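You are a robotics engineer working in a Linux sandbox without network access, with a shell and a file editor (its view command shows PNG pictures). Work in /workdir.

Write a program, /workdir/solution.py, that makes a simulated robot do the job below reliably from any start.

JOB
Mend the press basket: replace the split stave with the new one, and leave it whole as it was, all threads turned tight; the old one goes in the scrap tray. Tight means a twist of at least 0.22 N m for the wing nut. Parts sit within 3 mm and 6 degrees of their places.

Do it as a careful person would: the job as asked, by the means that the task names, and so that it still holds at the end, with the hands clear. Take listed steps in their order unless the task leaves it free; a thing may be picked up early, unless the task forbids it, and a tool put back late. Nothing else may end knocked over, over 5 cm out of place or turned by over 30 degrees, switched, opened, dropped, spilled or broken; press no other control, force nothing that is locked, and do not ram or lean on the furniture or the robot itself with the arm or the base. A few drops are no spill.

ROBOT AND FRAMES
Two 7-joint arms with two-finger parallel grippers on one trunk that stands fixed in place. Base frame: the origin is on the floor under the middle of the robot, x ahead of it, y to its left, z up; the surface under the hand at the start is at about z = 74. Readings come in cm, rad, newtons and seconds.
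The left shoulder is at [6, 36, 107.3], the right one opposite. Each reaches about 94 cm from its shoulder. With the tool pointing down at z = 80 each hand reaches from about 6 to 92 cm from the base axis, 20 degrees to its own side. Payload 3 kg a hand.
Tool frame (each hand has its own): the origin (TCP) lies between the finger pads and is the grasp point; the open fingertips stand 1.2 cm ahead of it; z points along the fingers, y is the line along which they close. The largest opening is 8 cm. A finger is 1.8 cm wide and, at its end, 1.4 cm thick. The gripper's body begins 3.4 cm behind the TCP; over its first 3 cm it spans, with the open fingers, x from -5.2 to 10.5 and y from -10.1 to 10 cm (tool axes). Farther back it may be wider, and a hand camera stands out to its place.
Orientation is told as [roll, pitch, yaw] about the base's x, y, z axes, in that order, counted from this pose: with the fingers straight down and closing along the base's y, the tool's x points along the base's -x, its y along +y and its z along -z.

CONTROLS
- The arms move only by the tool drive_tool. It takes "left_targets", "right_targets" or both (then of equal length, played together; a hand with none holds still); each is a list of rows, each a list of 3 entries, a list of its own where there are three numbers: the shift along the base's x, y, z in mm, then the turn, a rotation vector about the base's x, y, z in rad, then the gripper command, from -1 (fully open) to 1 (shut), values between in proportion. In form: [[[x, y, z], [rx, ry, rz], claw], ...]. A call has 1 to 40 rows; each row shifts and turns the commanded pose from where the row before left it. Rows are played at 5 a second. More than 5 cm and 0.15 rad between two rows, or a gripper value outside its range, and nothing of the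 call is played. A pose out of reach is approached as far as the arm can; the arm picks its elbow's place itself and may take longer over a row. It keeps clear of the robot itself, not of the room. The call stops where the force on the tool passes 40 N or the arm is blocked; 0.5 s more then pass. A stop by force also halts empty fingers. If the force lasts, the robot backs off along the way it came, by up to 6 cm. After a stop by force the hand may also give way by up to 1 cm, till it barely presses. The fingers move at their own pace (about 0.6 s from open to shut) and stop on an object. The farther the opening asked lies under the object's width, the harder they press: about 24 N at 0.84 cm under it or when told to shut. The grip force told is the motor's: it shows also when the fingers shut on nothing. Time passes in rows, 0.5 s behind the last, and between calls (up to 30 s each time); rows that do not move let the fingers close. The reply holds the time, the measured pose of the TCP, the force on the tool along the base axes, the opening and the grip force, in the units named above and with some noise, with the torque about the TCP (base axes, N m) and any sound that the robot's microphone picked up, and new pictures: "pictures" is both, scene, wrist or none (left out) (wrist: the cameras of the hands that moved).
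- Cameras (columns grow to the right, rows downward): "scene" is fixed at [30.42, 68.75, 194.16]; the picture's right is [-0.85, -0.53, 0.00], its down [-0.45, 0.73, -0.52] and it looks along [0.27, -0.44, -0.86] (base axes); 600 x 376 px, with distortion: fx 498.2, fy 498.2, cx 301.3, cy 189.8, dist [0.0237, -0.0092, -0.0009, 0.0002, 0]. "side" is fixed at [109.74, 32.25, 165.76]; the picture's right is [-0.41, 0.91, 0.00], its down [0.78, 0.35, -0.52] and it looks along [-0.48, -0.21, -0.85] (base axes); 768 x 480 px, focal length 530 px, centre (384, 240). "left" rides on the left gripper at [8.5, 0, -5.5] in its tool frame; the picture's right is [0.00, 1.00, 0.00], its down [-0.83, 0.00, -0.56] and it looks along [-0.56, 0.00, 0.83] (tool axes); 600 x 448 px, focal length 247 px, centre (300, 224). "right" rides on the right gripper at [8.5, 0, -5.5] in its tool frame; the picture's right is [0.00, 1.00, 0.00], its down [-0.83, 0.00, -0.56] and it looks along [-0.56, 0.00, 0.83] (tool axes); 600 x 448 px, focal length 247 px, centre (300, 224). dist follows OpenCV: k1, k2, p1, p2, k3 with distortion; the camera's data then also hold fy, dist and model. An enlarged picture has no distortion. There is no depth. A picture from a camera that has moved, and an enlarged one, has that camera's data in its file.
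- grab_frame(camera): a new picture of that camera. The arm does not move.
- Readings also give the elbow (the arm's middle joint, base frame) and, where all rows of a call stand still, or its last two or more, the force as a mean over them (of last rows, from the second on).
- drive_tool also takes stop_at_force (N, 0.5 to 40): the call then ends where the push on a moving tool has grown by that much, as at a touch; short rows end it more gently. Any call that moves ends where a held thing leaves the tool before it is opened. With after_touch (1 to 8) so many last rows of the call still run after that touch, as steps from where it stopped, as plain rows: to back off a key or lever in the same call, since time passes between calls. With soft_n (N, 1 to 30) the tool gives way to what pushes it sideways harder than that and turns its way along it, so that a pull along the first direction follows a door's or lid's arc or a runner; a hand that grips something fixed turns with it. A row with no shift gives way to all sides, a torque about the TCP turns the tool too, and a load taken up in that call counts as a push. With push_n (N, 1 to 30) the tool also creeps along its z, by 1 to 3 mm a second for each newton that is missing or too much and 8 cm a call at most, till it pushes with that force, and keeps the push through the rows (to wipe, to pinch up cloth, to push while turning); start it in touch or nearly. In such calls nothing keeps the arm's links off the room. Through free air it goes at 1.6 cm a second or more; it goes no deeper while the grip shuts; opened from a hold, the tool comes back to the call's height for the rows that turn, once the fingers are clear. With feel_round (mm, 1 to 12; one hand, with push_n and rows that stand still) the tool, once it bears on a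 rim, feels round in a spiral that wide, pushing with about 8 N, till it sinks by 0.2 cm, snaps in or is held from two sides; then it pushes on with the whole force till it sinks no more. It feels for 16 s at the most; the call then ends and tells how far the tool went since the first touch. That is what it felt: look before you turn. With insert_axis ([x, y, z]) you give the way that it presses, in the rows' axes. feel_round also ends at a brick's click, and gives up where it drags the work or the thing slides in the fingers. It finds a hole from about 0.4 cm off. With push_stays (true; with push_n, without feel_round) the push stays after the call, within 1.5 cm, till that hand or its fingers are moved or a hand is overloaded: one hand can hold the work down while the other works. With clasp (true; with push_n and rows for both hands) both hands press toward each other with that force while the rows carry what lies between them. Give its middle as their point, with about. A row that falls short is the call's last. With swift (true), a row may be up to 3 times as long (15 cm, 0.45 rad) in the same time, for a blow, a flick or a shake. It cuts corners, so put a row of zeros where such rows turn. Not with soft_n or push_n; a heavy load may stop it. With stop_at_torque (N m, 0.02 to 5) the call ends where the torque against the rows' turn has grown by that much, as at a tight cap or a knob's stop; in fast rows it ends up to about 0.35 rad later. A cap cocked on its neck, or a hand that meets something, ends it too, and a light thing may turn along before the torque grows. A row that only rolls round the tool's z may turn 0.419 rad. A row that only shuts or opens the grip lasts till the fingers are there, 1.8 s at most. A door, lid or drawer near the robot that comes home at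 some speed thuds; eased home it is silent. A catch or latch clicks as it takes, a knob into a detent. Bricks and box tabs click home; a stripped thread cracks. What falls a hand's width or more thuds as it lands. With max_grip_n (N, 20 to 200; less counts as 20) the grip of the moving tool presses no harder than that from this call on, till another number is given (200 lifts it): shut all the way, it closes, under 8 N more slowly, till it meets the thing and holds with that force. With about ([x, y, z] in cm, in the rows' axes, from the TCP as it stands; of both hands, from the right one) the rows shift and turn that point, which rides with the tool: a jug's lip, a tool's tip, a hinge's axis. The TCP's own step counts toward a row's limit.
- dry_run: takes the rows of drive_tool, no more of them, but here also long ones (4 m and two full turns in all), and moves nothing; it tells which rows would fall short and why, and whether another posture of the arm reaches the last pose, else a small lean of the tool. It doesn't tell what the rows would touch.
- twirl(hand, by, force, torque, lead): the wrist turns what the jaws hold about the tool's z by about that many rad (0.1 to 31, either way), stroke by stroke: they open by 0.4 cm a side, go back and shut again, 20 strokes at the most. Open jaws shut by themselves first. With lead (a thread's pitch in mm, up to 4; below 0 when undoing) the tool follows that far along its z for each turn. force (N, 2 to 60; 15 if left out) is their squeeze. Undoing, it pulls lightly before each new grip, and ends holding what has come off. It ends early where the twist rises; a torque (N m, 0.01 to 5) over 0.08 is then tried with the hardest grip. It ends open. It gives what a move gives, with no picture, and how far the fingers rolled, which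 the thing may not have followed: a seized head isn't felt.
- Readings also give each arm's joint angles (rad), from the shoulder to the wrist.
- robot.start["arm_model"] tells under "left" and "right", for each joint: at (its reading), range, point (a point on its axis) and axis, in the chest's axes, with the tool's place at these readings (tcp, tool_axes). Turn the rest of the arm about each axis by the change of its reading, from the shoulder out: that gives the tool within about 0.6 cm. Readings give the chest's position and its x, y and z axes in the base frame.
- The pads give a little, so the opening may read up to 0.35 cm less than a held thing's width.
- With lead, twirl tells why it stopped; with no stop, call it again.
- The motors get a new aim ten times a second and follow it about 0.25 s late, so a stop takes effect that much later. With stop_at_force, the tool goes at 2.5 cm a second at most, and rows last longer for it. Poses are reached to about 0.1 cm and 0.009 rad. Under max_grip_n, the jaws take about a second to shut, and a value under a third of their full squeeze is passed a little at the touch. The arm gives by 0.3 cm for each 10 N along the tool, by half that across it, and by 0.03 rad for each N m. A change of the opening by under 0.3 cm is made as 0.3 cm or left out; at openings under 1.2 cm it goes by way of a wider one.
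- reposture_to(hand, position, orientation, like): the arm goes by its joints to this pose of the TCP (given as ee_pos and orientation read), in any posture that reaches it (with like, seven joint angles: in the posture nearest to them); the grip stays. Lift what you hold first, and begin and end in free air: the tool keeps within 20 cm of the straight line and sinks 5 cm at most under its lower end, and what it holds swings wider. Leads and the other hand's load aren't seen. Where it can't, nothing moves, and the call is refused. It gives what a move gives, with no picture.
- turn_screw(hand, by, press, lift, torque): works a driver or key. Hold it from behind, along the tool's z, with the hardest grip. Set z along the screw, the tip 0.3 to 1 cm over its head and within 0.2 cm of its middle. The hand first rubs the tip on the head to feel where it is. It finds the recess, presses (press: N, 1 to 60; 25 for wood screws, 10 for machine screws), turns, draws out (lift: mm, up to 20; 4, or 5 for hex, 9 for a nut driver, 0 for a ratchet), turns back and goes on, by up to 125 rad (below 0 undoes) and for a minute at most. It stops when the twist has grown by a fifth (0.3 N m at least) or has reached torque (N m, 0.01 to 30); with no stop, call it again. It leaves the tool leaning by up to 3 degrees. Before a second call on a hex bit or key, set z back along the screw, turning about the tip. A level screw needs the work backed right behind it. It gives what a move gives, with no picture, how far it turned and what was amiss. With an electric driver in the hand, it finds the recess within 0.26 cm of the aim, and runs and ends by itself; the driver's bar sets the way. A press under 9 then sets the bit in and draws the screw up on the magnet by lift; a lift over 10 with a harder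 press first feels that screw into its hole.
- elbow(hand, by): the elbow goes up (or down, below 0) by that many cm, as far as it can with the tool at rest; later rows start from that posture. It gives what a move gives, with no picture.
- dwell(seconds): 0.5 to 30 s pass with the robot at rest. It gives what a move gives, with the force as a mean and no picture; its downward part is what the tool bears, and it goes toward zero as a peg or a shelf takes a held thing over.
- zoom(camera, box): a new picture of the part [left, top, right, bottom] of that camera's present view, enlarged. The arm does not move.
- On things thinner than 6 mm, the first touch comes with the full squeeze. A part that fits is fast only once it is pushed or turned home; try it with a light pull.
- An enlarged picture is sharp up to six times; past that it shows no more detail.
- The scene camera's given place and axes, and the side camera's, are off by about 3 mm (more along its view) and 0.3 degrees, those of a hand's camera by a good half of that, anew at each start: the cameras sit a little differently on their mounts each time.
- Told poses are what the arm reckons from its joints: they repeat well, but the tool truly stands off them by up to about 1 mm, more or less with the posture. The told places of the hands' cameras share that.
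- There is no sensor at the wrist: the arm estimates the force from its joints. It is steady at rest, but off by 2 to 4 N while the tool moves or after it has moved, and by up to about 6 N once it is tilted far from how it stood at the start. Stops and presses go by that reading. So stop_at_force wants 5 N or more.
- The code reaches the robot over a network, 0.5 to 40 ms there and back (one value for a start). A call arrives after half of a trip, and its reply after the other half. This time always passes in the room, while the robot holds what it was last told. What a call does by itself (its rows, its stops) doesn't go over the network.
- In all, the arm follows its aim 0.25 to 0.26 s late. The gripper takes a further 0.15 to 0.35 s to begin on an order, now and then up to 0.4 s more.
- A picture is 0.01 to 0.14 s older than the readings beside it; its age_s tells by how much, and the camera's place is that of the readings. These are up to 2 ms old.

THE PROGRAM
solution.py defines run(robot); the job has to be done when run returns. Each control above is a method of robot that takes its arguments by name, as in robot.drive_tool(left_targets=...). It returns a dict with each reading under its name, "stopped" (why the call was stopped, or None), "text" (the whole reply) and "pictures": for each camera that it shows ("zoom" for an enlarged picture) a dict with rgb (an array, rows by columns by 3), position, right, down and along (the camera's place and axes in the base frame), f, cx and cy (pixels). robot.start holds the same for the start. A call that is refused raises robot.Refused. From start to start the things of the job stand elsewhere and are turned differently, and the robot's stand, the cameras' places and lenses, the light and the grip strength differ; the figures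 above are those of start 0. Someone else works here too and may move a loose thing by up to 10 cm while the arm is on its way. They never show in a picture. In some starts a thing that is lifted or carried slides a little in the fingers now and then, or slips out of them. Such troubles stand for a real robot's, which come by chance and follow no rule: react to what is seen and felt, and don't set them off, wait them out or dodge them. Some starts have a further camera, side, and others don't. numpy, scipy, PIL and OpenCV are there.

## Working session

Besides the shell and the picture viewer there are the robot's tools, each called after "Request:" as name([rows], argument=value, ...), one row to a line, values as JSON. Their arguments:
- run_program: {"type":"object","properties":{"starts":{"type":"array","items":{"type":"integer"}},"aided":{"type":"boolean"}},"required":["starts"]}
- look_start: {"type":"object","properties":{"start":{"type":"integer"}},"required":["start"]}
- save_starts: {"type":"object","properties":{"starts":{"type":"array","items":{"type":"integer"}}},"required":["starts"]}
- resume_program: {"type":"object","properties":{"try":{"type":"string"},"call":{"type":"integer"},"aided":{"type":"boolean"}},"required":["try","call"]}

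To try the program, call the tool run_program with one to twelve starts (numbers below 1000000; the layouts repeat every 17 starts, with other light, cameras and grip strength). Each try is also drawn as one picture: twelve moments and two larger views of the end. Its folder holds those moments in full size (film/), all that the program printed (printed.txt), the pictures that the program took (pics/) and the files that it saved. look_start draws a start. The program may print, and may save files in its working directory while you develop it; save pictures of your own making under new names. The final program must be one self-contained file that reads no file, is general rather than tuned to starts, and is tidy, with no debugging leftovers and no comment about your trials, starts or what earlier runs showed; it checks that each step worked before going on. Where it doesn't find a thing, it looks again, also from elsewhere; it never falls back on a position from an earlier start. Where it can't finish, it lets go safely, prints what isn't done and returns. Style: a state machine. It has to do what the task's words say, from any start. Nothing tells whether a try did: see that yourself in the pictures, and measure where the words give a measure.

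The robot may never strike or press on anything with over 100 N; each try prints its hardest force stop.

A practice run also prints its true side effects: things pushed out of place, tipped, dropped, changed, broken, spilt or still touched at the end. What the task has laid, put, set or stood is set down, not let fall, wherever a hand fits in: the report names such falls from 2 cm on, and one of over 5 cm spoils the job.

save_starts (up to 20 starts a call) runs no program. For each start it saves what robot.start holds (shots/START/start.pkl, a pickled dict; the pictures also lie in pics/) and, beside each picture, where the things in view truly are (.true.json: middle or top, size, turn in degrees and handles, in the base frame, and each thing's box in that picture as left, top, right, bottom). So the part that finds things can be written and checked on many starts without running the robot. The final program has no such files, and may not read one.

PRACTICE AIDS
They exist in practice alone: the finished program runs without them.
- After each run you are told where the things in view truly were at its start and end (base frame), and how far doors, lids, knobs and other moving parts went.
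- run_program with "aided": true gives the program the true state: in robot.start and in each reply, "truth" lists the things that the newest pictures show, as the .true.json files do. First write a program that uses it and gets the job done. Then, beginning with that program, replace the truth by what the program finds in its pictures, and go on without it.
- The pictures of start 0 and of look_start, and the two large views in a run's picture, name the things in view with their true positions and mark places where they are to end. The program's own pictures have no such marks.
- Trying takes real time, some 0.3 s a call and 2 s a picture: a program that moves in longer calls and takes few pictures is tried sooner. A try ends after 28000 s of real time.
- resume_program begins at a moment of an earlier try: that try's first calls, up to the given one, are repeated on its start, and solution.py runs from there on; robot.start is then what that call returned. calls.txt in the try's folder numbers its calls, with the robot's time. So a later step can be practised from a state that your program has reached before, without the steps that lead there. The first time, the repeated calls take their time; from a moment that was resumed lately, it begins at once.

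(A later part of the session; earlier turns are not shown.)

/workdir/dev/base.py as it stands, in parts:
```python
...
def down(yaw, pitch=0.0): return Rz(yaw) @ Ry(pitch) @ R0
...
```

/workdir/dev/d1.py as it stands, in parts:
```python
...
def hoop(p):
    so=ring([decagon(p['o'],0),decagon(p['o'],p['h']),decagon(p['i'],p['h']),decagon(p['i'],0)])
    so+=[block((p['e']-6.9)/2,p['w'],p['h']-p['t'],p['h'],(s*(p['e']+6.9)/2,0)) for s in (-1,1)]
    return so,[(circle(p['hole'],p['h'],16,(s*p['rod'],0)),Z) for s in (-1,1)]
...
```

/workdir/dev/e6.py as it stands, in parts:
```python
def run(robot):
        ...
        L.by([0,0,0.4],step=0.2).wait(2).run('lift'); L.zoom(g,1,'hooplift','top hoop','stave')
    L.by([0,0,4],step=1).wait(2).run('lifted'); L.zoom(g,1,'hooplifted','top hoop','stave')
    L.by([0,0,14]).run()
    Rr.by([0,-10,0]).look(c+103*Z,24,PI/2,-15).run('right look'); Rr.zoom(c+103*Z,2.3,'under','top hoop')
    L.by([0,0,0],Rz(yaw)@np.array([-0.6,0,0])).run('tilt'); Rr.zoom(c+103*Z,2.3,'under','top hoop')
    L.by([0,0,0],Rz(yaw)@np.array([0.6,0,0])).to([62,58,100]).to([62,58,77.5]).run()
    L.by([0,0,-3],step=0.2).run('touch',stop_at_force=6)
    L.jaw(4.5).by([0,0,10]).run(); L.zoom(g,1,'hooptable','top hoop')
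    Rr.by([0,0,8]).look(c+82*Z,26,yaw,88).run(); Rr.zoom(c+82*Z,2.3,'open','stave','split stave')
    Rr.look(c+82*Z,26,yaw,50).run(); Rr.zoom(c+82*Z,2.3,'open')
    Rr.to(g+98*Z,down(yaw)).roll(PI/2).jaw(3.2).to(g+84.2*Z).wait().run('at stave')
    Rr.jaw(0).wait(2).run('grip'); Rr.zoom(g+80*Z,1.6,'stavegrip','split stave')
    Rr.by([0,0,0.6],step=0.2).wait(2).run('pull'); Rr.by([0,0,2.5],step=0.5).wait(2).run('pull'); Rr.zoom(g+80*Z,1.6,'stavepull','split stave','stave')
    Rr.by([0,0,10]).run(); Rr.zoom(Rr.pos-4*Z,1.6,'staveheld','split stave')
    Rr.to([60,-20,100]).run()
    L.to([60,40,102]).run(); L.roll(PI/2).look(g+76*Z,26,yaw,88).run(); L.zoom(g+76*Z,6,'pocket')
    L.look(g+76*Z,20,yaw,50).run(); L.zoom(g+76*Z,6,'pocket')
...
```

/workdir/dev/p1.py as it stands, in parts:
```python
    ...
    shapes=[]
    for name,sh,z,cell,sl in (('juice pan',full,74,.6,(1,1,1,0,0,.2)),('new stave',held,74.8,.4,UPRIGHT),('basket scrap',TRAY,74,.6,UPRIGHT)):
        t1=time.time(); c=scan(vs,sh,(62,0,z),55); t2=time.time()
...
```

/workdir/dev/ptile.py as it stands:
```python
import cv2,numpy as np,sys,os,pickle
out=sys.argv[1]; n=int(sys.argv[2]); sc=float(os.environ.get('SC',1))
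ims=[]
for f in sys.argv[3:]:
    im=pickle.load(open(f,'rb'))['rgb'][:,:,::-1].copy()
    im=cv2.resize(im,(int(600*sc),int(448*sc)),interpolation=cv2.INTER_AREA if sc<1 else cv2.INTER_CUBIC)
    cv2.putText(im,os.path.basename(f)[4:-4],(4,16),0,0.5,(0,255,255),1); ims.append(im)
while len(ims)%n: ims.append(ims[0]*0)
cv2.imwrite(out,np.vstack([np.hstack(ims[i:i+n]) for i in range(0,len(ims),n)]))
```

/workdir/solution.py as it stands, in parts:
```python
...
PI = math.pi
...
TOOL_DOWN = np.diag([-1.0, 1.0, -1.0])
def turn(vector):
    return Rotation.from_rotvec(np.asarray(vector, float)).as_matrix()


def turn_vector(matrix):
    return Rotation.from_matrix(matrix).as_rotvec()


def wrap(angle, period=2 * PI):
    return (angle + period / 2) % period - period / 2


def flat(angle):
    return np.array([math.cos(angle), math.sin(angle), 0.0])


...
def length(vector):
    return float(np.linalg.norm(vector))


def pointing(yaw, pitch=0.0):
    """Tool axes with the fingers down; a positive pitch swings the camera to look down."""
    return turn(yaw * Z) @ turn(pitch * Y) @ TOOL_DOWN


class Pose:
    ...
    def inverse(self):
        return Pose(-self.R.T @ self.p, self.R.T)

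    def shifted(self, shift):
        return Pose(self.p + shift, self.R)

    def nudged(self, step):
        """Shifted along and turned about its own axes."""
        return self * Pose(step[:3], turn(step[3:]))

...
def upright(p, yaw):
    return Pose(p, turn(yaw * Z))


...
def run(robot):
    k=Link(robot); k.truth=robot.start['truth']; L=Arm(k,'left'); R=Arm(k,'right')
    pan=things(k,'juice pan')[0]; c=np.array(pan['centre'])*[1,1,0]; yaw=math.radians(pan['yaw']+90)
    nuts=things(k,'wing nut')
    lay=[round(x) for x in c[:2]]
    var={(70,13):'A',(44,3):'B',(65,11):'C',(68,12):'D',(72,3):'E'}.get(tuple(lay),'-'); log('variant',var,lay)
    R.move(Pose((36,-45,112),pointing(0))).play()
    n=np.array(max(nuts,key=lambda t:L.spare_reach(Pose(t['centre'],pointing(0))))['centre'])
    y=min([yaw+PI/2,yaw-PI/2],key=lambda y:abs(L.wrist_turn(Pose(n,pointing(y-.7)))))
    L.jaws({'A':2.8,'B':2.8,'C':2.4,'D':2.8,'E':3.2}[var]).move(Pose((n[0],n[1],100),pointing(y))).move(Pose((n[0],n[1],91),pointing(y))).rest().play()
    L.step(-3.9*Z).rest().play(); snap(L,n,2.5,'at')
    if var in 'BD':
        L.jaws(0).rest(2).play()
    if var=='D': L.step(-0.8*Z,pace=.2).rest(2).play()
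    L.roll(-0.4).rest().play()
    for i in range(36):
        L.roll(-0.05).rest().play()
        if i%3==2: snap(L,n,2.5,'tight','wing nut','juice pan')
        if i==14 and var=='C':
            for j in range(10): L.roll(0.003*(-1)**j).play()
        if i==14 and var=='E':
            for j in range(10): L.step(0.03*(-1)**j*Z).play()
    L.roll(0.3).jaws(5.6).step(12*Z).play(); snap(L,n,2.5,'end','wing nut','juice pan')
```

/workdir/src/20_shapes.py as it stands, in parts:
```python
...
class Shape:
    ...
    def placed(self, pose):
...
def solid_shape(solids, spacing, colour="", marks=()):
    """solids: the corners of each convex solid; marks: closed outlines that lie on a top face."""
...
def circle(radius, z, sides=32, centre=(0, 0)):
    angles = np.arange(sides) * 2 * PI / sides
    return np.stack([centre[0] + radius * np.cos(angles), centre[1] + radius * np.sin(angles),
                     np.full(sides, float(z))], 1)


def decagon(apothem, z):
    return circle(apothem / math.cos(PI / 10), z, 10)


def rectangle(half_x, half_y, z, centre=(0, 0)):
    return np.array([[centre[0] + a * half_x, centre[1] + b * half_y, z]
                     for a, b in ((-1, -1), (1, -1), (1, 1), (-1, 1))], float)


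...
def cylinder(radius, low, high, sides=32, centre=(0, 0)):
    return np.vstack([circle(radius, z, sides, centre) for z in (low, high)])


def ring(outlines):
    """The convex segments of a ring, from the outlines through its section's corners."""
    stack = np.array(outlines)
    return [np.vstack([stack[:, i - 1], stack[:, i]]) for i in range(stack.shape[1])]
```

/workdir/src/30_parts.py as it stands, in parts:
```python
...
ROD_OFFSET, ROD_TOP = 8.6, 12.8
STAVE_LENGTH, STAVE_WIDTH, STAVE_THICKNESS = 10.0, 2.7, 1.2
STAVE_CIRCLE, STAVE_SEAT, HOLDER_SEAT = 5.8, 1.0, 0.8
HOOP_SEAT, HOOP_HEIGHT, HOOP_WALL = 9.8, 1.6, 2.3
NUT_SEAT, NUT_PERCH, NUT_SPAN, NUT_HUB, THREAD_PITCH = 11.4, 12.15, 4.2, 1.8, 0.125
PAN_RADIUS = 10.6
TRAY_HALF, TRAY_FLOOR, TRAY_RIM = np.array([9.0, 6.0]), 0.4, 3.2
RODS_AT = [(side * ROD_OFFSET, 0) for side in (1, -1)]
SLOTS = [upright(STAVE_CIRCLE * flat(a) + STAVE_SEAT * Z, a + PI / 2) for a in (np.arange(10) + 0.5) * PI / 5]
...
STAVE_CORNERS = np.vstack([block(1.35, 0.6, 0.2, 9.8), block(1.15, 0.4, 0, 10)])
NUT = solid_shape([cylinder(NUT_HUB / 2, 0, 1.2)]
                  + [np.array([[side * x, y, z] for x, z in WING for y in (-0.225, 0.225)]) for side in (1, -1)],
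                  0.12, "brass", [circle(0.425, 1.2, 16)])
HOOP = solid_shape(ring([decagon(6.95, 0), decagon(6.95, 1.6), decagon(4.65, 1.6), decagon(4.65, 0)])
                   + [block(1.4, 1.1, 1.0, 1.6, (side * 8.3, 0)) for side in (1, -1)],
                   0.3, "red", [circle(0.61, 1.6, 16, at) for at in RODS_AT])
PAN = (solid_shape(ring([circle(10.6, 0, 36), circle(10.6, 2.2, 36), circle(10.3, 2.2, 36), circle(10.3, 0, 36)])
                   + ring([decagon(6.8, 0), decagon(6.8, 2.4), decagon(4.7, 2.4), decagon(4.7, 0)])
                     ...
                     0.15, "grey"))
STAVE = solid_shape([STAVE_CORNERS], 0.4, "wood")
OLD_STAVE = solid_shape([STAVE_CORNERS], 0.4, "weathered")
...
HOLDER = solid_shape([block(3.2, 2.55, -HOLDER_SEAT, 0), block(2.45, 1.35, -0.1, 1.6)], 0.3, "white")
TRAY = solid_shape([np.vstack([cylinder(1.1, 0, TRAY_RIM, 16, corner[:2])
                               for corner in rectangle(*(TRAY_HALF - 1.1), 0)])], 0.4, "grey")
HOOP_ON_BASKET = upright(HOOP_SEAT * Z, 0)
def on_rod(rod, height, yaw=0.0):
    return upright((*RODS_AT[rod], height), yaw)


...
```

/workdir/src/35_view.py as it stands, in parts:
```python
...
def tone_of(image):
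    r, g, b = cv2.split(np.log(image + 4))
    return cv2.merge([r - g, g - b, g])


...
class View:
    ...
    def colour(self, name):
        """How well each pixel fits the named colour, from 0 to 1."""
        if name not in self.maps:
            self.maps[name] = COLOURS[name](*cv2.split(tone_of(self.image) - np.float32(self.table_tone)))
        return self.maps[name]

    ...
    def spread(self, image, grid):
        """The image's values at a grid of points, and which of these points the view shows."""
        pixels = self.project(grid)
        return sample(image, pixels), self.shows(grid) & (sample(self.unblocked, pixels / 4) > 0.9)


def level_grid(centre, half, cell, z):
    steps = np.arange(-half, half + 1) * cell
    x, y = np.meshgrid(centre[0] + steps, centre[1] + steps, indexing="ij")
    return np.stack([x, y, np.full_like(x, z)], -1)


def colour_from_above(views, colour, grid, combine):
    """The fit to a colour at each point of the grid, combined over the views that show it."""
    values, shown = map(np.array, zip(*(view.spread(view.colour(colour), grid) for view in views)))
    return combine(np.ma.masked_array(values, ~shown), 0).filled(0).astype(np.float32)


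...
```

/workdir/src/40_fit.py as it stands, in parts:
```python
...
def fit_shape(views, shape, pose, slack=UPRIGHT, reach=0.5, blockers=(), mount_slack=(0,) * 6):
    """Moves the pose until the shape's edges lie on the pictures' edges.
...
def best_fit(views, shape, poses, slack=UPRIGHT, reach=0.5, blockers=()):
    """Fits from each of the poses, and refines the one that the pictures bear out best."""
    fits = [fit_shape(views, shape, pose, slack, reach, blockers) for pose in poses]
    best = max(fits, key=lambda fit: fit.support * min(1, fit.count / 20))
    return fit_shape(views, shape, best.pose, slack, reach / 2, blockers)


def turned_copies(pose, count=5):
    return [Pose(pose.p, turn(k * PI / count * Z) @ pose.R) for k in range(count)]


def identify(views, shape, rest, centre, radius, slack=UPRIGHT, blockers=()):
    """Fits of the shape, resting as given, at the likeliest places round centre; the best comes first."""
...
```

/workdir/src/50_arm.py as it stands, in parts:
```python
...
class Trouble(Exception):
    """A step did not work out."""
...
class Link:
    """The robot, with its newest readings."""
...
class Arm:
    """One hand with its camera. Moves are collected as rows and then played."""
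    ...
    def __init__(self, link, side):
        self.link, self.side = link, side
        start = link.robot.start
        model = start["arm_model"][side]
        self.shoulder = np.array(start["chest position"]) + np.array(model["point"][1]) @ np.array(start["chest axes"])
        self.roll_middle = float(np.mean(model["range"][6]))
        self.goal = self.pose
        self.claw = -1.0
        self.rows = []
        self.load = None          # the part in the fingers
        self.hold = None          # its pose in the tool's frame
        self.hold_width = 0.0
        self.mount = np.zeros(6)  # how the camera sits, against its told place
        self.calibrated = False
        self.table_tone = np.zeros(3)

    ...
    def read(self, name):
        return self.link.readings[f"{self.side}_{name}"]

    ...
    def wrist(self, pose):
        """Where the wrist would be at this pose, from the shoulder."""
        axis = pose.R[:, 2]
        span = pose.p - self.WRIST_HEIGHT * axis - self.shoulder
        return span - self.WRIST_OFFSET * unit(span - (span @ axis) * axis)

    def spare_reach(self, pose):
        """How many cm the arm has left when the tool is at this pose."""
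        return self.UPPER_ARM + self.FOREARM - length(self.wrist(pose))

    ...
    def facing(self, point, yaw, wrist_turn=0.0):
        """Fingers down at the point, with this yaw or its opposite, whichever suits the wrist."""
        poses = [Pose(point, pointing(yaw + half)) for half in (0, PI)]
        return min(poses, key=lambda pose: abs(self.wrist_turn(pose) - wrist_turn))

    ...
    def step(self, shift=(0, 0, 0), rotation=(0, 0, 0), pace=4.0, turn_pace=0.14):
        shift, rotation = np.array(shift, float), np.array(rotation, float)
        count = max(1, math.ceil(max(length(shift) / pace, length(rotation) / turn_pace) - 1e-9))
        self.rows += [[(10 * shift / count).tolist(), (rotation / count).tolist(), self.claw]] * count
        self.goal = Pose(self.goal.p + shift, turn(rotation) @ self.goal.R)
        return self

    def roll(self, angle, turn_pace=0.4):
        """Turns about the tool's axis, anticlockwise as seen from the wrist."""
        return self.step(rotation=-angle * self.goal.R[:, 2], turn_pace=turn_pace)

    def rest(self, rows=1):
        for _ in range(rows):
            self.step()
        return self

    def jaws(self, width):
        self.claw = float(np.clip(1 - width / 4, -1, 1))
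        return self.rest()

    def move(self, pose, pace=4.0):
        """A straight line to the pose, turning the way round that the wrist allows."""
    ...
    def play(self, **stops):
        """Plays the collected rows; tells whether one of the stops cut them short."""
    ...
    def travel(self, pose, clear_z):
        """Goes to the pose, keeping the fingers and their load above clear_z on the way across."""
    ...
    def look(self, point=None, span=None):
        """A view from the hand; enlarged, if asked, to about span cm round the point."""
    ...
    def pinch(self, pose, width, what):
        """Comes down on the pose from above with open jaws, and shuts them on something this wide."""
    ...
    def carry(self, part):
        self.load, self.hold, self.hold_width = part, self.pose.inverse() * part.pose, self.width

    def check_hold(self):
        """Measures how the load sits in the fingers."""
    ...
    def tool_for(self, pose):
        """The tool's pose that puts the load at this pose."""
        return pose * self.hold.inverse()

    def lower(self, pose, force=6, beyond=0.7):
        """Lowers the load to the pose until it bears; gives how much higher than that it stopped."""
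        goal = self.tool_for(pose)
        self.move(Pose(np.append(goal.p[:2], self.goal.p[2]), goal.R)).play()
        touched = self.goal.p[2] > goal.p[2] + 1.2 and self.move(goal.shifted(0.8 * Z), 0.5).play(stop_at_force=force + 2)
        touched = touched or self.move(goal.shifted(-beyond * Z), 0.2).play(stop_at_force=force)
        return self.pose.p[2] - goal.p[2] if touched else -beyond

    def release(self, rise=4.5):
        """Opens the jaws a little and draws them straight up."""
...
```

```bash
cd /workdir; python - <<'E'
s=open('/workdir/src/50_arm.py').read()
s=s.replace('''        self.roll_middle = float(np.mean(model["range"][6]))
''','''        self.roll_middle = -np.mean(model["range"][6]) * np.sign(np.dot(model["axis"][6], model["tool_axes"][2]))
''')
s=s.replace('''    # Rows
''','''    def drawn_in(self, pose):
        """The pose, brought nearer if it would all but stretch the arm."""
        while self.spare_reach(pose) < 3:
            pose = pose.shifted(-flat(self.heading(pose.p)))
        return pose

    # Rows
''')
open('/workdir/src/50_arm.py','w').write(s)
E
cat > src/60_bench.py <<'E'
# --------------------------------------------------------------------------------------
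# The bench: what is known to be where, and how to find it
# --------------------------------------------------------------------------------------
TOLD_LEVEL = 74.0
CLEAR = 15.5  # over the table, nothing that the hands cross is higher
ON_TABLE = (1.0, 1.0, 0.08, 0.0, 0.0, 0.3)


class Part:
    def __init__(self, name, shape, play_in_hand=None):
        self.name, self.shape, self.play_in_hand = name, shape, play_in_hand
        self.pose = None
        low, high = shape.edges.point.min(0), shape.edges.point.max(0)
        self.middle = (low + high) / 2
        self.radius = float(max(high[:2]))
        self.span = length(high - low) + 2.5
        self.long = high[2] - low[2] > 5


class Bench:
    def __init__(self, robot):
        link = Link(robot)
        self.arms = [Arm(link, "left"), Arm(link, "right")]
        self.arm = None
        self.level = TOLD_LEVEL
        self.basket = Part("basket", PAN)
        self.tray = Part("scrap tray", TRAY)
        self.holder = Part("new stave", STAVE + HOLDER)
        self.hoop = Part("hoop", HOOP, (0.4, 0.05, 0.3, 0.03, 0.1, 0.03))
        self.nuts = [Part("wing nut", NUT, (0.03, 0.15, 0.15, 0.1, 0.02, 0.05)) for _ in RODS_AT]
        self.staves = [Part("stave", STAVE) for _ in SLOTS]
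        self.old = Part("split stave", OLD_STAVE, (0.4, 0.05, 0.4, 0.02, 0.12, 0.02))
        self.new = Part("new stave", STAVE, self.old.play_in_hand)
        self.mounted = {}  # the parts on the basket, with their poses in its frame
        self.parked = []
        self.room = None
        self.mount(self.hoop, HOOP_ON_BASKET)
        for rod, nut in enumerate(self.nuts):
            self.mount(nut, on_rod(rod, NUT_SEAT))
        for stave, slot in zip(self.staves, SLOTS):
            self.mount(stave, slot)

    def mount(self, part, pose):
        self.mounted[part] = pose
        self.basket.shape = self.basket_without()

    def unmount(self, part):
        del self.mounted[part]
        self.basket.shape = self.basket_without()

    def basket_without(self, *left_out):
        return sum((part.shape.placed(pose) for part, pose in self.mounted.items() if part not in left_out), PAN)

    # Hands
    def take_hand(self, *points):
        """Puts the hand to work that reaches these points best."""
        def ease(arm):
            spare = min(arm.spare_reach(Pose(point, TOOL_DOWN)) for point in points)
            return min(spare, 4) + (0.5 if arm is self.arm else 0)
        return self.put_to_work(max(self.arms, key=ease))

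    def put_to_work(self, arm):
        if arm is not self.arm:
            for other in self.arms:
                if other is not arm:
                    self.withdraw(other)
            self.arm = arm
        return arm

    def withdraw(self, arm):
        aside = (36, math.copysign(45, arm.shoulder[1]), self.level + 38)
        arm.travel(Pose(aside, pointing(0)), self.level + CLEAR + 8)

    def go(self, pose):
        self.arm.travel(pose, self.level + CLEAR)

    # Looking
    def survey_views(self, ahead):
        """One view of the whole table from each hand."""
        views = []
        for arm in self.arms:
            vantage = Pose((ahead, math.copysign(24, arm.shoulder[1]), self.level + 42), pointing(0, 0.1))
            arm.travel(vantage, self.level + CLEAR + 8)
            view = arm.look()
            tones, shown = view.spread(tone_of(view.image), level_grid((68, 10), 45, 1.0, self.level)[33:58])
            view.table_tone = arm.table_tone = np.median(tones[shown], 0)
            views.append(view)
        self.arm = None
        return views

    def pick_out(self, part, views, centre, radius, slack=ON_TABLE):
        """Looks for a standing part round centre in the views; tells whether it is there."""
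        fits = identify(views, part.shape, Pose(), centre, radius, slack)
        if not fits or fits[0].support < 0.5:
            return False
        found = fits[0].pose
        if part.pose and abs(wrap(found.yaw - part.pose.yaw)) > PI / 2:
            found = found * upright((0, 0, 0), PI)
        part.pose = found
        return True

    def search(self, part):
        """Looks for a part that is not where it was, from above and from both sides."""
        arm, last = self.arm, part.pose.p
        views = []
        for aside in (0, 14, -14):
            heading = arm.heading(last)
            above = last + aside * flat(heading + PI / 2) - 8 * flat(heading)
            self.go(arm.drawn_in(Pose(np.append(above[:2], self.level + 34), pointing(heading))))
            views.append(arm.look())
            if self.pick_out(part, views[-2:], last, 18 + 8 * len(views)):
                return
        raise Trouble(f"the {part.name} is not to be seen")

    def sight(self, part, vantage):
        """Measures a standing part from vantage(its pose), following it if it has moved; gives the view."""
        for _ in range(4):
            self.go(vantage(part.pose))
            view = self.arm.look(part.pose(part.middle), part.span)
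            fit = fit_shape([view], part.shape, part.pose, ON_TABLE, 0.8)
            if fit.support < 0.45:
                self.search(part)
                continue
            change = part.pose.inverse() * fit.pose
            part.pose = fit_shape([view], part.shape, fit.pose, ON_TABLE, 0.3).pose
            if length(change.p) < 1.0 and abs(change.yaw) < 0.2:
                return view
        raise Trouble(f"the {part.name} could not be measured")

    def overview(self, basket):
        return self.arm.drawn_in(Pose(basket(21 * Z), pointing(self.arm.heading(basket.p))))

    def calibrate(self):
        """Finds how the camera sits on the working hand, from three turned views of the basket."""
        arm, basket = self.arm, self.basket
        if arm.calibrated:
            return
        views = [self.sight(basket, self.overview)]
        turned = 0.0
        for wrist_turn in (-1.3, 1.0) if arm.roll_middle < 0 else (1.3, -1.0):
            arm.roll(wrist_turn - turned).rest(2).play()
            turned = wrist_turn
            views.append(arm.look(basket.pose(basket.middle), basket.span))
        fit = fit_shape(views, basket.shape, basket.pose, (1.0, 1.0, 0.2, 0, 0, 0.1), 0.6,
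                        mount_slack=(0.2, 0.2, 0.2, 0.004, 0.004, 0.004))
        if fit.support < 0.5:
            raise Trouble("the views of the basket do not agree")
        basket.pose, arm.mount, arm.calibrated = fit.pose, fit.mount, True

    def measure_on_basket(self, part, view, tries, slack, reach=0.5):
        """Fits a mounted part by itself, starting from poses in the basket's frame."""
        basket = self.basket.pose
        others = [self.basket_without(part).placed(basket)]
        fit = best_fit([view], part.shape, [basket * pose for pose in tries], slack, reach, others)
        part.pose = fit.pose
        return fit._replace(pose=basket.inverse() * fit.pose)

    def measure_stave(self, stave, view):
        """How far the top of a stave leans from its place."""
        slot = self.mounted[stave]
        tries = [slot.nudged((0, 0, 0, lean, 0, 0)) for lean in (0, -0.11, 0.11)]
        fit = self.measure_on_basket(stave, view, tries, (0.03, 0.03, 0.03, 0.05, 0.02, 0.02))
        return fit.support, length(fit.pose(STAVE_LENGTH * Z) - slot(STAVE_LENGTH * Z))

    # Room on the table
    def map_table(self, views):
        """Notes how far each spot of the table is from its edge and from the things on it."""
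        grid = level_grid((62, 0), 85, 1.0, self.level)
        bare = cv2.blur(colour_from_above(views, "table", grid, np.max), (3, 3)) > 0.55
        labels, _ = ndimage.label(ndimage.binary_opening(bare, iterations=2))
        bare = labels == 1 + np.bincount(labels.ravel(), minlength=2)[1:].argmax()
        if not bare.any():
            raise Trouble("the table is not to be seen")
        top = cv2.fillConvexPoly(np.zeros(bare.shape, np.uint8), cv2.convexHull(cv2.findNonZero(np.uint8(bare))), 1) > 0
        things = ndimage.binary_opening(top & ~bare, np.ones((3, 3)))
        self.room = grid, ndimage.distance_transform_edt(bare), ndimage.distance_transform_edt(~things)

    def free_spot(self, part):
        """A spot near the basket with room for the part and for the hand that sets it down."""
        grid, to_edge, to_things = self.room

        def distance(point):
            return np.linalg.norm((grid - point)[..., :2], axis=2)

        from_shoulder = distance(self.arm.shoulder)
        margins = [to_edge - part.radius - 6, to_things - part.radius - 12, from_shoulder - 32, 72 - from_shoulder,
                   distance(self.basket.pose.p) - PAN_RADIUS - part.radius - 13]
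        margins += [distance(other.pose.p) - other.radius - part.radius - 6 for other in self.parked]
        margin = np.minimum(np.min(margins, 0), 0)
        best = np.unravel_index(np.argmax(20 * margin - distance(self.basket.pose.p)), margin.shape)
        if margin[best] < -4:
            raise Trouble(f"there is no room on the table for the {part.name}")
        return np.append(grid[best][:2], self.level)


E
cat > src/70_scrap.py <<'E'
# --------------------------------------------------------------------------------------
# Laying a stave down: its foot is stood on the tray, and it then tips over between the pads
# --------------------------------------------------------------------------------------
TIPPING = [(0.7, 0.7), (0.85, 0.7), (1.0, 0.6), (1.15, 0.5), (1.3, 0.4), (1.45, 0.3)]  # stave's lean, tool's pitch
HAND_BODY = np.array([[x, y, z] for z in (-3.4, -8, -13) for x in (-5.2, 0, 5.2) for y in (-10, -5, 0, 5, 10)]
                     + [[10.5, y, z] for y in (-3, 3) for z in (-3.4, -8)] + list(circle(6, -20, 8)))
FINGER_TIPS = rectangle(0.9, 3.2, 0.0)


def tipping_path(hold, middle, yaw):
    """Tool poses that leave the held stave lying with its middle at this point, its top toward yaw."""
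    if hold.R[0, 0] > 0:
        hold = hold * upright((0, 0, 0), PI)
    lean_in_hand = math.atan2(-hold.R[0, 2], -hold.R[2, 2])
    first = max(TIPPING[0][0], lean_in_hand)
    stages = [(first, first - lean_in_hand)] + [(a, b) for a, b in TIPPING if a > first and a - b > lean_in_hand]
    pivot = middle - (STAVE_LENGTH / 2 - 0.3) * flat(yaw)
    path = []
    for lean, pitch in stages:
        corners = (Pose(R=pointing(yaw, lean - lean_in_hand)) * hold)(STAVE_CORNERS)
        foot = corners[STAVE_CORNERS[:, 2] < 1]
        low = foot[foot[:, 2] < foot[:, 2].min() + 0.3].mean(0)
        path.append(Pose(pivot - np.append(low[:2], corners[:, 2].min()), pointing(yaw, pitch)))
    return path


def plan_laying(bench, arm, hold):
    """The way of laying the stave in the tray that leaves the most margin: (margin, path)."""
    tray, level = bench.tray.pose, bench.level
    to_tray = tray.inverse()
    posts = [(bench.basket.pose.p, PAN_RADIUS, ROD_TOP), (bench.holder.pose.p, 3.0, 11.0)]
    plans = []
    for yaw in tray.yaw + np.arange(24) * PI / 12:
        for offset in ((x, y, TRAY_FLOOR) for x in (0, -1.5, 1.5) for y in (0, -1.5, 1.5)):
            middle = tray(offset)
            path = tipping_path(hold, middle, yaw)
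            ends = [middle + side * STAVE_LENGTH / 2 * flat(yaw) + b * flat(yaw + PI / 2)
                    for side in (1, -1) for b in (-0.7, 0.7)]
            inside = (TRAY_HALF - 0.7 - abs(to_tray(np.vstack([ends, path[-1](FINGER_TIPS)]))[:, :2])).min()
            body = np.vstack([pose(HAND_BODY) for pose in (path[0], path[-1])])
            clear = min(np.maximum(np.linalg.norm((body - at)[:, :2], axis=1) - radius, body[:, 2] - level - height).min()
                        for at, radius, height in posts)
            poses = (path[0], path[-1], path[0].shifted(14 * Z))
            margins = [2 * inside, clear - 1, min(arm.spare_reach(pose) for pose in poses) - 0.5,
                       8 * (2.7 - max(abs(arm.wrist_turn(pose)) for pose in poses))]
            plans.append((min(margins) + 0.05 * np.minimum(margins, 6).sum(), path))
    return max(plans, key=lambda plan: plan[0])


E
cat > src/80_job.py <<'E'
# --------------------------------------------------------------------------------------
# The job
# --------------------------------------------------------------------------------------
NUT_GRIP, HOOP_GRIP, STAVE_GRIP = 1.7, 1.45, 8.9  # the TCP's height over each part's foot
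NUT_OPENING, HOOP_OPENING, STAVE_OPENING = 5.6, 4.5, 3.4
BY_HUB, BY_WINGS = 0.0, PI / 2  # the tool's yaw against the nut's
TIGHT_AIM = 0.6  # N m: well over the 0.22 asked, as the arm's estimate of the twist is coarse
RETRIES = 4


class Job(Bench):
    """Each state does one step, checks it, and returns the state that follows."""

    def __init__(self, robot):
        super().__init__(robot)
        self.rod = 0
        self.slot = None
        self.loosened = set()
        self.undone = ["the split stave is not in the scrap tray", "the new stave is not in the basket",
                       "the basket is not whole with both wing nuts tight"]

    @property
    def nut(self):
        return self.nuts[self.rod]

    def survey(self):
        views = []
        for ahead in (52, 64, 40):
            views = self.survey_views(ahead)
            middle = np.array([62, 0, self.level])
            if not self.pick_out(self.basket, views, middle, 55, (1.0, 1.0, 1.0, 0, 0, 0.3)):
                continue
            self.level = middle[2] = self.basket.pose.p[2]
            if self.pick_out(self.tray, views, middle, 55) and self.pick_out(self.holder, views, middle + HOLDER_SEAT * Z, 55):
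                self.map_table(views)
                return self.unscrew
        raise Trouble("the basket, the new stave and the scrap tray were not all found")

    # The wing nuts
    def sight_nut(self, grip, wrist_turn):
        """Measures the nut on its rod from just above; gives the tool's pose for this grip."""
        arm, nut = self.arm, self.nut

        def vantage(basket):
            place = basket * self.mounted[nut]
            return arm.facing(place(5.6 * Z), place.yaw + grip, wrist_turn)

        for _ in range(3):
            self.sight(self.basket, vantage)
            place = self.mounted[nut]
            view = arm.look((self.basket.pose * place)(nut.middle), nut.span)
            fit = self.measure_on_basket(nut, view, turned_copies(place, 8), (0.2, 0.2, 0.3, 0, 0, 0.3), 0.6)
            if fit.support < 0.5 or length((fit.pose.p - place.p)[:2]) > 0.4:
                raise Trouble("the wing nut is not to be seen on its rod")
            self.mount(nut, on_rod(self.rod, fit.pose.p[2], fit.pose.yaw))
            goal = arm.facing(nut.pose(NUT_GRIP * Z), nut.pose.yaw + grip, arm.wrist_turn(arm.goal))
            if abs(arm.wrist_turn(goal) - wrist_turn) < PI / 2 + 0.1:
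                break
        arm.jaws(NUT_OPENING)
        return goal

    def let_nut_go(self, grip):
        """Leaves the nut on its rod, and notes how it is turned there."""
        on_basket = self.basket.pose.inverse() * upright(self.arm.pose.p - NUT_GRIP * Z, self.arm.pose.yaw - grip)
        self.mount(self.nut, on_rod(self.rod, on_basket.p[2], on_basket.yaw))
        self.arm.jaws(NUT_OPENING).rest().step(3.9 * Z, pace=2).play()

    def nut_comes_off(self):
        """A light pull tells whether the thread still holds the nut."""
        arm = self.arm
        seat, height = arm.goal, arm.pose.p[2]
        arm.step(0.2 * Z).rest().play()
        if arm.pose.p[2] - height > 0.12 and not arm.step(1.4 * Z, pace=0.25).play(stop_at_force=8):
            return True
        arm.move(seat).play()
        return False

    def unscrew(self):
        arm = self.take_hand((self.basket.pose * self.mounted[self.nut]).p)
        self.calibrate()
        if self.nut not in self.loosened:
            arm.pinch(self.sight_nut(BY_HUB, -0.9), NUT_HUB, "wing nut")
            seized = arm.roll(1.7, 0.2).rest().play(stop_at_torque=1.1)
            self.let_nut_go(BY_HUB)
            if seized:
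                raise Trouble("the wing nut does not turn")
            self.loosened.add(self.nut)
        arm.pinch(self.sight_nut(BY_WINGS, -1.0), NUT_SPAN, "wing nut")
        to_go = (NUT_PERCH - self.mounted[self.nut].p[2]) / THREAD_PITCH * 2
        stroke = PI / 2 - arm.wrist_turn(arm.goal)
        for count in range(22):
            arm.roll(stroke).rest().play()
            if count > min(to_go - 4, 9) and self.nut_comes_off():
                self.nut.pose = upright(arm.pose(NUT_GRIP * Z), arm.pose.yaw - BY_WINGS)
                arm.carry(self.nut)
                self.unmount(self.nut)
                return self.park_nut
            rise = THREAD_PITCH * stroke / (2 * PI) if count < to_go else 0.0
            arm.jaws(NUT_OPENING).roll(-PI).step(rise * Z).jaws(0).rest().play()
            stroke = PI
            if abs(arm.width - NUT_SPAN) > 0.3:
                raise Trouble("the wing nut did not follow the fingers")
        raise Trouble("the wing nut does not come off")

    def park(self, part):
        """Sets the load down on a free spot of the table."""
        arm = self.arm
        spot = self.free_spot(part)
        turned = wrap((arm.pose * arm.hold).yaw - arm.heading(arm.pose.p))
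        place = upright(spot, arm.heading(spot) + (turned if part is self.hoop else wrap(turned, PI) * 0 + PI / 2))
        place = min((place, place * upright((0, 0, 0), PI)), key=lambda pose: abs(arm.wrist_turn(arm.tool_for(pose))))
        self.go(arm.tool_for(place).shifted(2.5 * Z))
        arm.check_hold()
        if abs(arm.lower(place)) > 0.6:
            raise Trouble(f"the {part.name} did not come to rest on the table")
        arm.release()
        part.pose = upright(np.append(part.pose.p[:2], self.level), part.pose.yaw)
        self.parked.append(part)

    def park_nut(self):
        self.park(self.nut)
        if self.rod == 0:
            self.rod = 1
            return self.unscrew
        return self.lift_hoop

    # The hoop
    def hoop_grip(self, hoop, side, above=0.0):
        return self.arm.facing(hoop((0, side * STAVE_CIRCLE, HOOP_GRIP + above)), hoop.yaw)

    def near_side(self):
        """Which of the hoop's two sides, as it sits on the basket, faces the robot."""
        return -1 if self.basket.pose.R[:, 1] @ self.basket.pose.p > 0 else 1

    def lift_hoop(self):
        side = self.near_side()
        arm = self.take_hand(self.basket.pose((0, side * STAVE_CIRCLE, HOOP_SEAT)))
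        self.calibrate()
        view = self.sight(self.basket, lambda basket: self.hoop_grip(basket * HOOP_ON_BASKET, side, 4.5))
        if self.measure_on_basket(self.hoop, view, [HOOP_ON_BASKET], (0.2, 0.2, 0.2, 0, 0, 0.03)).support < 0.45:
            raise Trouble("the hoop is not to be seen on the basket")
        arm.jaws(HOOP_OPENING).pinch(self.hoop_grip(self.hoop.pose, side), HOOP_WALL, "hoop")
        if arm.step(2.6 * Z, pace=0.4).play(stop_at_force=12):
            raise Trouble("the hoop sticks")
        self.hoop.pose = self.hoop.pose.shifted(2.6 * Z)
        arm.carry(self.hoop)
        self.unmount(self.hoop)
        return self.park_hoop

    def park_hoop(self):
        self.park(self.hoop)
        return self.find_split_stave

    # The staves
    def stave_grip(self, stave, above=0.0):
        return self.arm.facing(stave(STAVE_GRIP * Z) + above * Z, stave.yaw)

    def find_split_stave(self):
        view = self.sight(self.basket, self.overview)
        tops = np.array([(self.basket.pose * slot)(rectangle(0.7, 0.2, STAVE_LENGTH)) for slot in SLOTS])
        sound = view.spread(view.colour("wood"), tops)[0].mean(1)
        order = np.argsort(sound)
        if sound[order[1]] - sound[order[0]] < 0.3:
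            raise Trouble("no one stave stands out as the split one")
        self.slot = int(order[0])
        self.unmount(self.staves[self.slot])
        self.mount(self.old, SLOTS[self.slot])
        return self.pull_stave

    def pull_stave(self):
        slot = SLOTS[self.slot]

        def ease(arm):
            at_basket = arm.spare_reach(Pose((self.basket.pose * slot)(STAVE_GRIP * Z), TOOL_DOWN))
            return min(at_basket, plan_laying(self, arm, Pose(STAVE_GRIP * Z, TOOL_DOWN))[0], 4) + 0.5 * (arm is self.arm)

        arm = self.put_to_work(max(self.arms, key=ease))
        self.calibrate()
        view = self.sight(self.basket, lambda basket: self.stave_grip(basket * slot, 6.5))
        if self.measure_stave(self.old, view)[0] < 0.3:
            self.old.pose = self.basket.pose * slot
        arm.jaws(STAVE_OPENING).pinch(self.stave_grip(self.old.pose), STAVE_THICKNESS, "split stave")
        arm.carry(self.old)
        self.unmount(self.old)
        if arm.step(2.0 * Z, pace=0.4).play(stop_at_force=12):
            raise Trouble("the split stave sticks")
        arm.step(11.5 * Z, pace=1.5).play()
        return self.scrap_stave

    def scrap_stave(self):
        arm = self.arm

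        def vantage(tray):
            above = np.append(tray.p[:2], self.level + CLEAR + STAVE_LENGTH) - 5 * flat(arm.heading(tray.p))
            return arm.drawn_in(Pose(above, pointing(arm.heading(tray.p))))

        self.sight(self.tray, vantage)
        arm.check_hold()
        margin, path = plan_laying(self, arm, arm.hold)
        if margin < 0:
            raise Trouble("there is no way to lay the stave in the tray")
        arm.move(Pose(np.append(path[0].p[:2], arm.goal.p[2] - 3), path[0].R)).move(path[0].shifted(3.6 * Z), 3).play()
        arm.move(path[0].shifted(-1.0 * Z), 0.4).play(stop_at_force=6)
        if abs(arm.pose.p[2] - path[0].p[2]) > 0.8:
            raise Trouble("the split stave did not come down on the tray's floor")
        for pose in path[1:]:
            arm.move(pose, 0.5)
        arm.rest().play()
        arm.release(14)
        self.undone.pop(0)
        return self.take_new_stave

    def take_new_stave(self):
        arm = self.take_hand(self.holder.pose(STAVE_GRIP * Z), (self.basket.pose * SLOTS[self.slot])(STAVE_GRIP * Z))
        self.calibrate()
        view = self.sight(self.holder, lambda holder: self.stave_grip(holder, 6.0))
        self.new.pose = fit_shape([view], STAVE, self.holder.pose, (0.05, 0.05, 0.05, 0.05, 0.02, 0.03), 0.5).pose
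        arm.jaws(STAVE_OPENING).pinch(self.stave_grip(self.new.pose), STAVE_THICKNESS, "new stave")
        arm.carry(self.new)
        if arm.step(2.4 * Z, pace=0.4).play(stop_at_force=12):
            raise Trouble("the new stave sticks in its holder")
        arm.step(4 * Z, pace=2).rest().play()
        arm.check_hold()
        return self.set_new_stave

    def place_for(self, pose):
        """The pose for the load, or the same turned by half a turn, whichever suits the wrist."""
        arm = self.arm
        return min((pose, pose * upright((0, 0, 0), PI)), key=lambda place: abs(arm.wrist_turn(arm.tool_for(place))))

    def set_new_stave(self):
        arm, slot = self.arm, SLOTS[self.slot]
        self.sight(self.basket, lambda basket: arm.tool_for(self.place_for(basket * slot)).shifted(12.5 * Z))
        arm.check_hold()
        if abs(arm.lower(self.place_for(self.basket.pose * slot))) > 0.35:
            raise Trouble("the new stave did not go into its pocket")
        arm.release()
        self.mount(self.new, slot)
        self.staves[self.slot] = self.new
        return self.straighten_staves

    def straighten_staves(self):
        """A stave left leaning would miss the groove under the hoop."""
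        for _ in range(6):
            view = self.sight(self.basket, self.overview)
            supports, leans = zip(*(self.measure_stave(stave, view) for stave in self.staves))
            if supports[self.slot] < 0.3:
                raise Trouble("the new stave is not to be seen in the basket")
            if max(leans) < 0.35:
                self.undone.pop(0)
                return self.take_hoop
            place = self.basket.pose * SLOTS[int(np.argmax(leans))]
            arm = self.take_hand(place(STAVE_GRIP * Z))
            self.go(self.stave_grip(place, 4.5))
            arm.jaws(4.8).pinch(self.stave_grip(place), STAVE_THICKNESS, "leaning stave")
            arm.release()
        raise Trouble("the staves do not stay upright")

    def take_hoop(self):
        side = self.near_side()
        arm = self.take_hand(self.hoop.pose((0, side * STAVE_CIRCLE, 0)), self.basket.pose((0, side * STAVE_CIRCLE, HOOP_SEAT)))
        self.calibrate()
        self.sight(self.hoop, lambda hoop: self.hoop_grip(hoop, side, 8.0))
        arm.jaws(HOOP_OPENING).move(self.hoop_grip(self.hoop.pose, side, 3.5))
        arm.pinch(self.hoop_grip(self.hoop.pose, side), HOOP_WALL, "hoop")
        arm.carry(self.hoop)
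        self.parked.remove(self.hoop)
        arm.step(5 * Z, pace=1.5).rest().play()
        arm.check_hold()
        return self.seat_hoop

    def seat_hoop(self):
        arm = self.arm
        self.sight(self.basket, lambda basket: arm.tool_for(basket * HOOP_ON_BASKET).shifted(4.6 * Z))
        arm.check_hold()
        if abs(arm.lower(self.basket.pose * HOOP_ON_BASKET, 8)) > 0.35:
            raise Trouble("the hoop did not go down over the rods and the staves")
        arm.release()
        self.mount(self.hoop, HOOP_ON_BASKET)
        view = self.sight(self.basket, self.overview)
        fit = self.measure_on_basket(self.hoop, view, [HOOP_ON_BASKET], (0.2, 0.2, 0.3, 0.03, 0.03, 0.03))
        if fit.support < 0.45 or fit.pose.p[2] + STAVE_CIRCLE * fit.pose.tilt > HOOP_SEAT + 0.3:
            raise Trouble("the hoop does not sit level")
        self.rod = 0
        return self.take_nut

    def take_nut(self):
        nut = self.nut
        arm = self.take_hand(nut.pose.p, (self.basket.pose * on_rod(self.rod, NUT_PERCH)).p)
        self.calibrate()
        self.sight(nut, lambda place: arm.facing(place(6.0 * Z), place.yaw + BY_WINGS))
        grip = arm.facing(nut.pose(NUT_GRIP * Z), nut.pose.yaw + BY_WINGS, arm.wrist_turn(arm.goal))
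        arm.jaws(NUT_OPENING).pinch(grip, NUT_SPAN, "wing nut")
        arm.carry(nut)
        self.parked.remove(nut)
        return self.perch_nut

    def perch_nut(self):
        """Sets the nut on the tip of its rod."""
        arm, nut = self.arm, self.nut

        def place_on(basket):
            at = (basket * on_rod(self.rod, NUT_PERCH)).p
            return self.place_for(upright(at, basket.yaw))

        self.sight(self.basket, lambda basket: arm.tool_for(place_on(basket)).shifted(3.6 * Z))
        arm.check_hold()
        tip = self.basket.pose * on_rod(self.rod, 0)
        fit = fit_shape([arm.look(tip(ROD_TOP * Z), 4.0)], ROD_TIP, tip, (0.1, 0.1, 0, 0, 0, 0), 0.25)
        place = place_on(self.basket.pose)
        if fit.support > 0.5:
            place = place.shifted(fit.pose.p - tip.p)
        if abs(arm.lower(place)) > 0.35:
            raise Trouble("the wing nut did not go onto its rod")
        arm.release(3.9)
        on_basket = self.basket.pose.inverse() * nut.pose
        self.mount(nut, on_rod(self.rod, NUT_PERCH, on_basket.yaw))
        return self.tighten

    def nip_up(self, idle):
        """Turns on in small steps while the nut resists; gives the twist that it ends with."""
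        arm, twists = self.arm, []
        while arm.wrist_turn(arm.goal) > -2.6:
            arm.roll(-0.025 if twists and twists[-1] > TIGHT_AIM else -0.05).rest().play()
            twists.append(arm.twist - idle)
            if len(twists) >= 3 and not 0.1 < np.mean(twists[-3:]) < TIGHT_AIM:
                break
        return np.mean(twists[-3:]) if len(twists) >= 3 else 0.0

    def tighten(self):
        arm = self.take_hand((self.basket.pose * self.mounted[self.nut]).p)
        self.calibrate()
        arm.pinch(self.sight_nut(BY_HUB, 1.0), NUT_HUB, "wing nut")
        to_go = self.mounted[self.nut].p[2] - NUT_SEAT
        grip = arm.goal
        end = arm.wrist_turn(grip) + PI / 2
        idle = [arm.twist]
        for _ in range(22):
            arm.step(-0.12 * Z).play()
            left = end
            while left > 0.05:
                before = arm.goal.yaw
                stopped = arm.roll(-left, 0.4 if to_go > 0.2 else 0.2).rest().play(stop_at_torque=0.45)
                if not stopped:
                    break
                twist = self.nip_up(np.median(idle))
                if twist >= TIGHT_AIM:
                    self.let_nut_go(BY_HUB)
                    return self.check_nut
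                left -= (before - arm.goal.yaw + 0.1) % (2 * PI) - 0.1
            sunk = min(THREAD_PITCH * end / (2 * PI), max(to_go, 0))
            to_go -= sunk
            grip = Pose(grip.p - sunk * Z, turn((PI - end) * Z) @ grip.R)
            back = (grip.yaw - arm.goal.yaw) % (2 * PI)
            arm.jaws(NUT_OPENING).roll(back).move(grip).play()
            idle.append(arm.twist)
            arm.jaws(0).rest().play()
            end = PI
            if abs(arm.width - NUT_HUB) > 0.7:
                raise Trouble("the wing nut did not follow the fingers")
        raise Trouble("the wing nut does not get tight")

    def check_nut(self):
        self.sight_nut(BY_HUB, self.arm.wrist_turn(self.arm.goal))
        if self.mounted[self.nut].p[2] > NUT_SEAT + 0.3:
            raise Trouble("the wing nut has jammed above the hoop")
        if self.rod == 0:
            self.rod = 1
            return self.take_nut
        self.undone.pop(0)
        return None

    # The machine
    def recover(self, state, trouble):
        """Frees the hand after a step that failed, and tells where to go on."""
        arm = self.arm
        if arm:
            arm.rows = []
            arm.goal = arm.pose
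            if isinstance(trouble, Slipped):
                arm.load = None
                raise trouble
            if arm.load:
                arm.step(4 * Z, pace=1).play()
            else:
                arm.release()
        return state

    def work(self):
        state, failures = self.survey, Counter()
        try:
            while state:
                try:
                    state = state()
                except Trouble as trouble:
                    print(f"{state.__name__}: {trouble}")
                    failures[state.__name__] += 1
                    if failures[state.__name__] > RETRIES:
                        raise
                    state = self.recover(state, trouble)
        except Trouble:
            print("Not done: " + "; ".join(self.undone))
        for arm in self.arms:
            arm.rows, arm.goal = [], arm.pose
            self.withdraw(arm)


def run(robot):
    Job(robot).work()
E
python - <<'E'
s=open('/workdir/src/30_parts.py').read()
a=s.index("PAN = (solid"); b=s.index("STAVE = solid_shape")
s=s[:a]+'''ROD_TIP = solid_shape([np.vstack([cylinder(0.4, 10.7, 12.65, 24), circle(0.3, ROD_TOP, 24)])], 0.06, "grey")
PAN = (solid_shape(ring([circle(10.6, 0, 36), circle(10.6, 2.2, 36), circle(10.3, 2.2, 36), circle(10.3, 0, 36)])
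                   + ring([decagon(6.8, 0), decagon(6.8, 2.4), decagon(4.7, 2.4), decagon(4.7, 0)])
                   + [cylinder(10.35, 0, 1.0, 36)], 0.5, "red")
       + solid_shape([cylinder(0.4, 1.0, 10.3, 12, at) for at in RODS_AT], 1.0)
       + solid_shape([cylinder(0.82, 10.2, 10.8, 6, at) for at in RODS_AT]
                     + [np.vstack([cylinder(0.4, 10.7, 12.65, 12, at), circle(0.3, ROD_TOP, 12, at)]) for at in RODS_AT],
                     0.2, "grey"))
'''+s[b:]
open('/workdir/src/30_parts.py','w').write(s)
s=open('/workdir/src/80_job.py').read()
s=s.replace('''        turned = wrap((arm.pose * arm.hold).yaw - arm.heading(arm.pose.p))
        place = upright(spot, arm.heading(spot) + (turned if part is self.hoop else wrap(turned, PI) * 0 + PI / 2))
        place = min((place, place * upright((0, 0, 0), PI)), key=lambda pose: abs(arm.wrist_turn(arm.tool_for(pose))))
''','''        turned = (arm.pose * arm.hold).yaw - arm.heading(arm.pose.p)
        place = upright(spot, arm.heading(spot) + turned)
''')
open('/workdir/src/80_job.py','w').write(s)
E
cat > dev/devlog.py <<'E'


# ---- development logging (not part of the final program)
import pickle, time, sys, traceback
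LOG=open('log.txt','w')
def log(*a): print(*a,file=LOG,flush=True)
_call=Link.call
def _r(v,n=2): return np.round(np.asarray(v,float),n).tolist()
def _logged(self,control,**k):
    Link.last=self
    r=_call(self,control,**k); self.n=getattr(self,'n',0)+1
    if 'truth' in r: self.truth=r['truth']
    if 'left_ee_pos' in r:
        hs=[h for h in('left','right') if h+'_targets' in k or k.get('hand')==h] or ['left']
        for h in hs:
            g=lambda n:r[h+'_'+n]
            extra=[l[:200] for l in r['text'].split('\n') if not l.startswith(('left_','right_','chest','time_s','stopped in')) and 'joints allow' not in l]
            log('#%d'%self.n,h[0],'t',r['time_s'],g('ee_pos'),g('orientation'),'F',g('force'),'T',g('torque')[2],'w',g('grip_width'),'q7',g('joint angles')[6],{a:b for a,b in k.items() if 'targets' not in a} or '',(r['stopped'] or '')[:130],extra or '')
    elif r.get('pictures'): self.pic=dict(next(iter(r['pictures'].values())))
    return r
Link.call=_logged
_look=Arm.look
def _looked(self,*a,**k):
    v=_look(self,*a,**k); p=self.link.pic; who=sys._getframe(1).f_code.co_name
    p.update(tag=who,tcp=self.pose.p,R=self.pose.R,width=self.width,hand=self.side,truth=getattr(self.link,'truth',None),mount=self.mount,tone=self.table_tone,
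             load=self.load and self.load.name,hold=self.load and (self.hold.p,self.hold.R))
    p['jpg']=cv2.imencode('.png',p.pop('rgb'))[1]
    pickle.dump(p,open('pic_%03d_%s.pkl'%(self.link.n,who),'wb'))
    log('#%d'%self.link.n,'look',who,'f',round(v.focal),[(t['name'],t.get('centre',t.get('top')),t['yaw'],t.get('tilt')) for t in (p['truth'] or []) if t['name']!='stave' or t.get('tilt')])
    return v
Arm.look=_looked
def _wrapfit(name):
    f=globals()[name]
    def g(*a,**k):
        t0=time.process_time(); r=f(*a,**k); who=sys._getframe(1).f_code.co_name
        if who not in('best_fit','identify','<listcomp>') :
            for x in (r if isinstance(r,list) else [r]):
                log('     ',name,who,_r(x.pose.p),'yaw %.1f tilt %.1f sup %.2f n %d'%(math.degrees(x.pose.yaw),math.degrees(x.pose.tilt),x.support,x.count),_r(x.mount,4) if x.mount.any() else '','%.1fs'%(time.process_time()-t0))
        return r
    globals()[name]=g
for _n in('fit_shape','best_fit','identify'): _wrapfit(_n)
def _wrapstate(cls,name,show=False):
    f=getattr(cls,name)
    def g(self,*a,**k):
        if not show: log('==',name)
        try: r=f(self,*a,**k)
        except Trouble as e:
            if not show: log('!!',name,e)
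            raise
        if show: log('      ->',name,r if not isinstance(r,np.ndarray) else _r(r),(_r(self.hold.p),_r(turn_vector(self.hold.R@TOOL_DOWN),3)) if name=='check_hold' else '')
        return r
    g.__name__=name; setattr(cls,name,g)
import inspect as _i
for _n in STATES_FOR_LOG: 
    if hasattr(Job,_n): _wrapstate(Job,_n)
for _c,_n in((Arm,'lower'),(Arm,'check_hold'),(Job,'nip_up'),(Bench,'free_spot'),(Bench,'measure_stave'),(Job,'nut_comes_off')): _wrapstate(_c,_n,True)
_run=run
def run(robot):
    try: _run(robot)
    except Exception: log(traceback.format_exc()); raise
    log('END')
E
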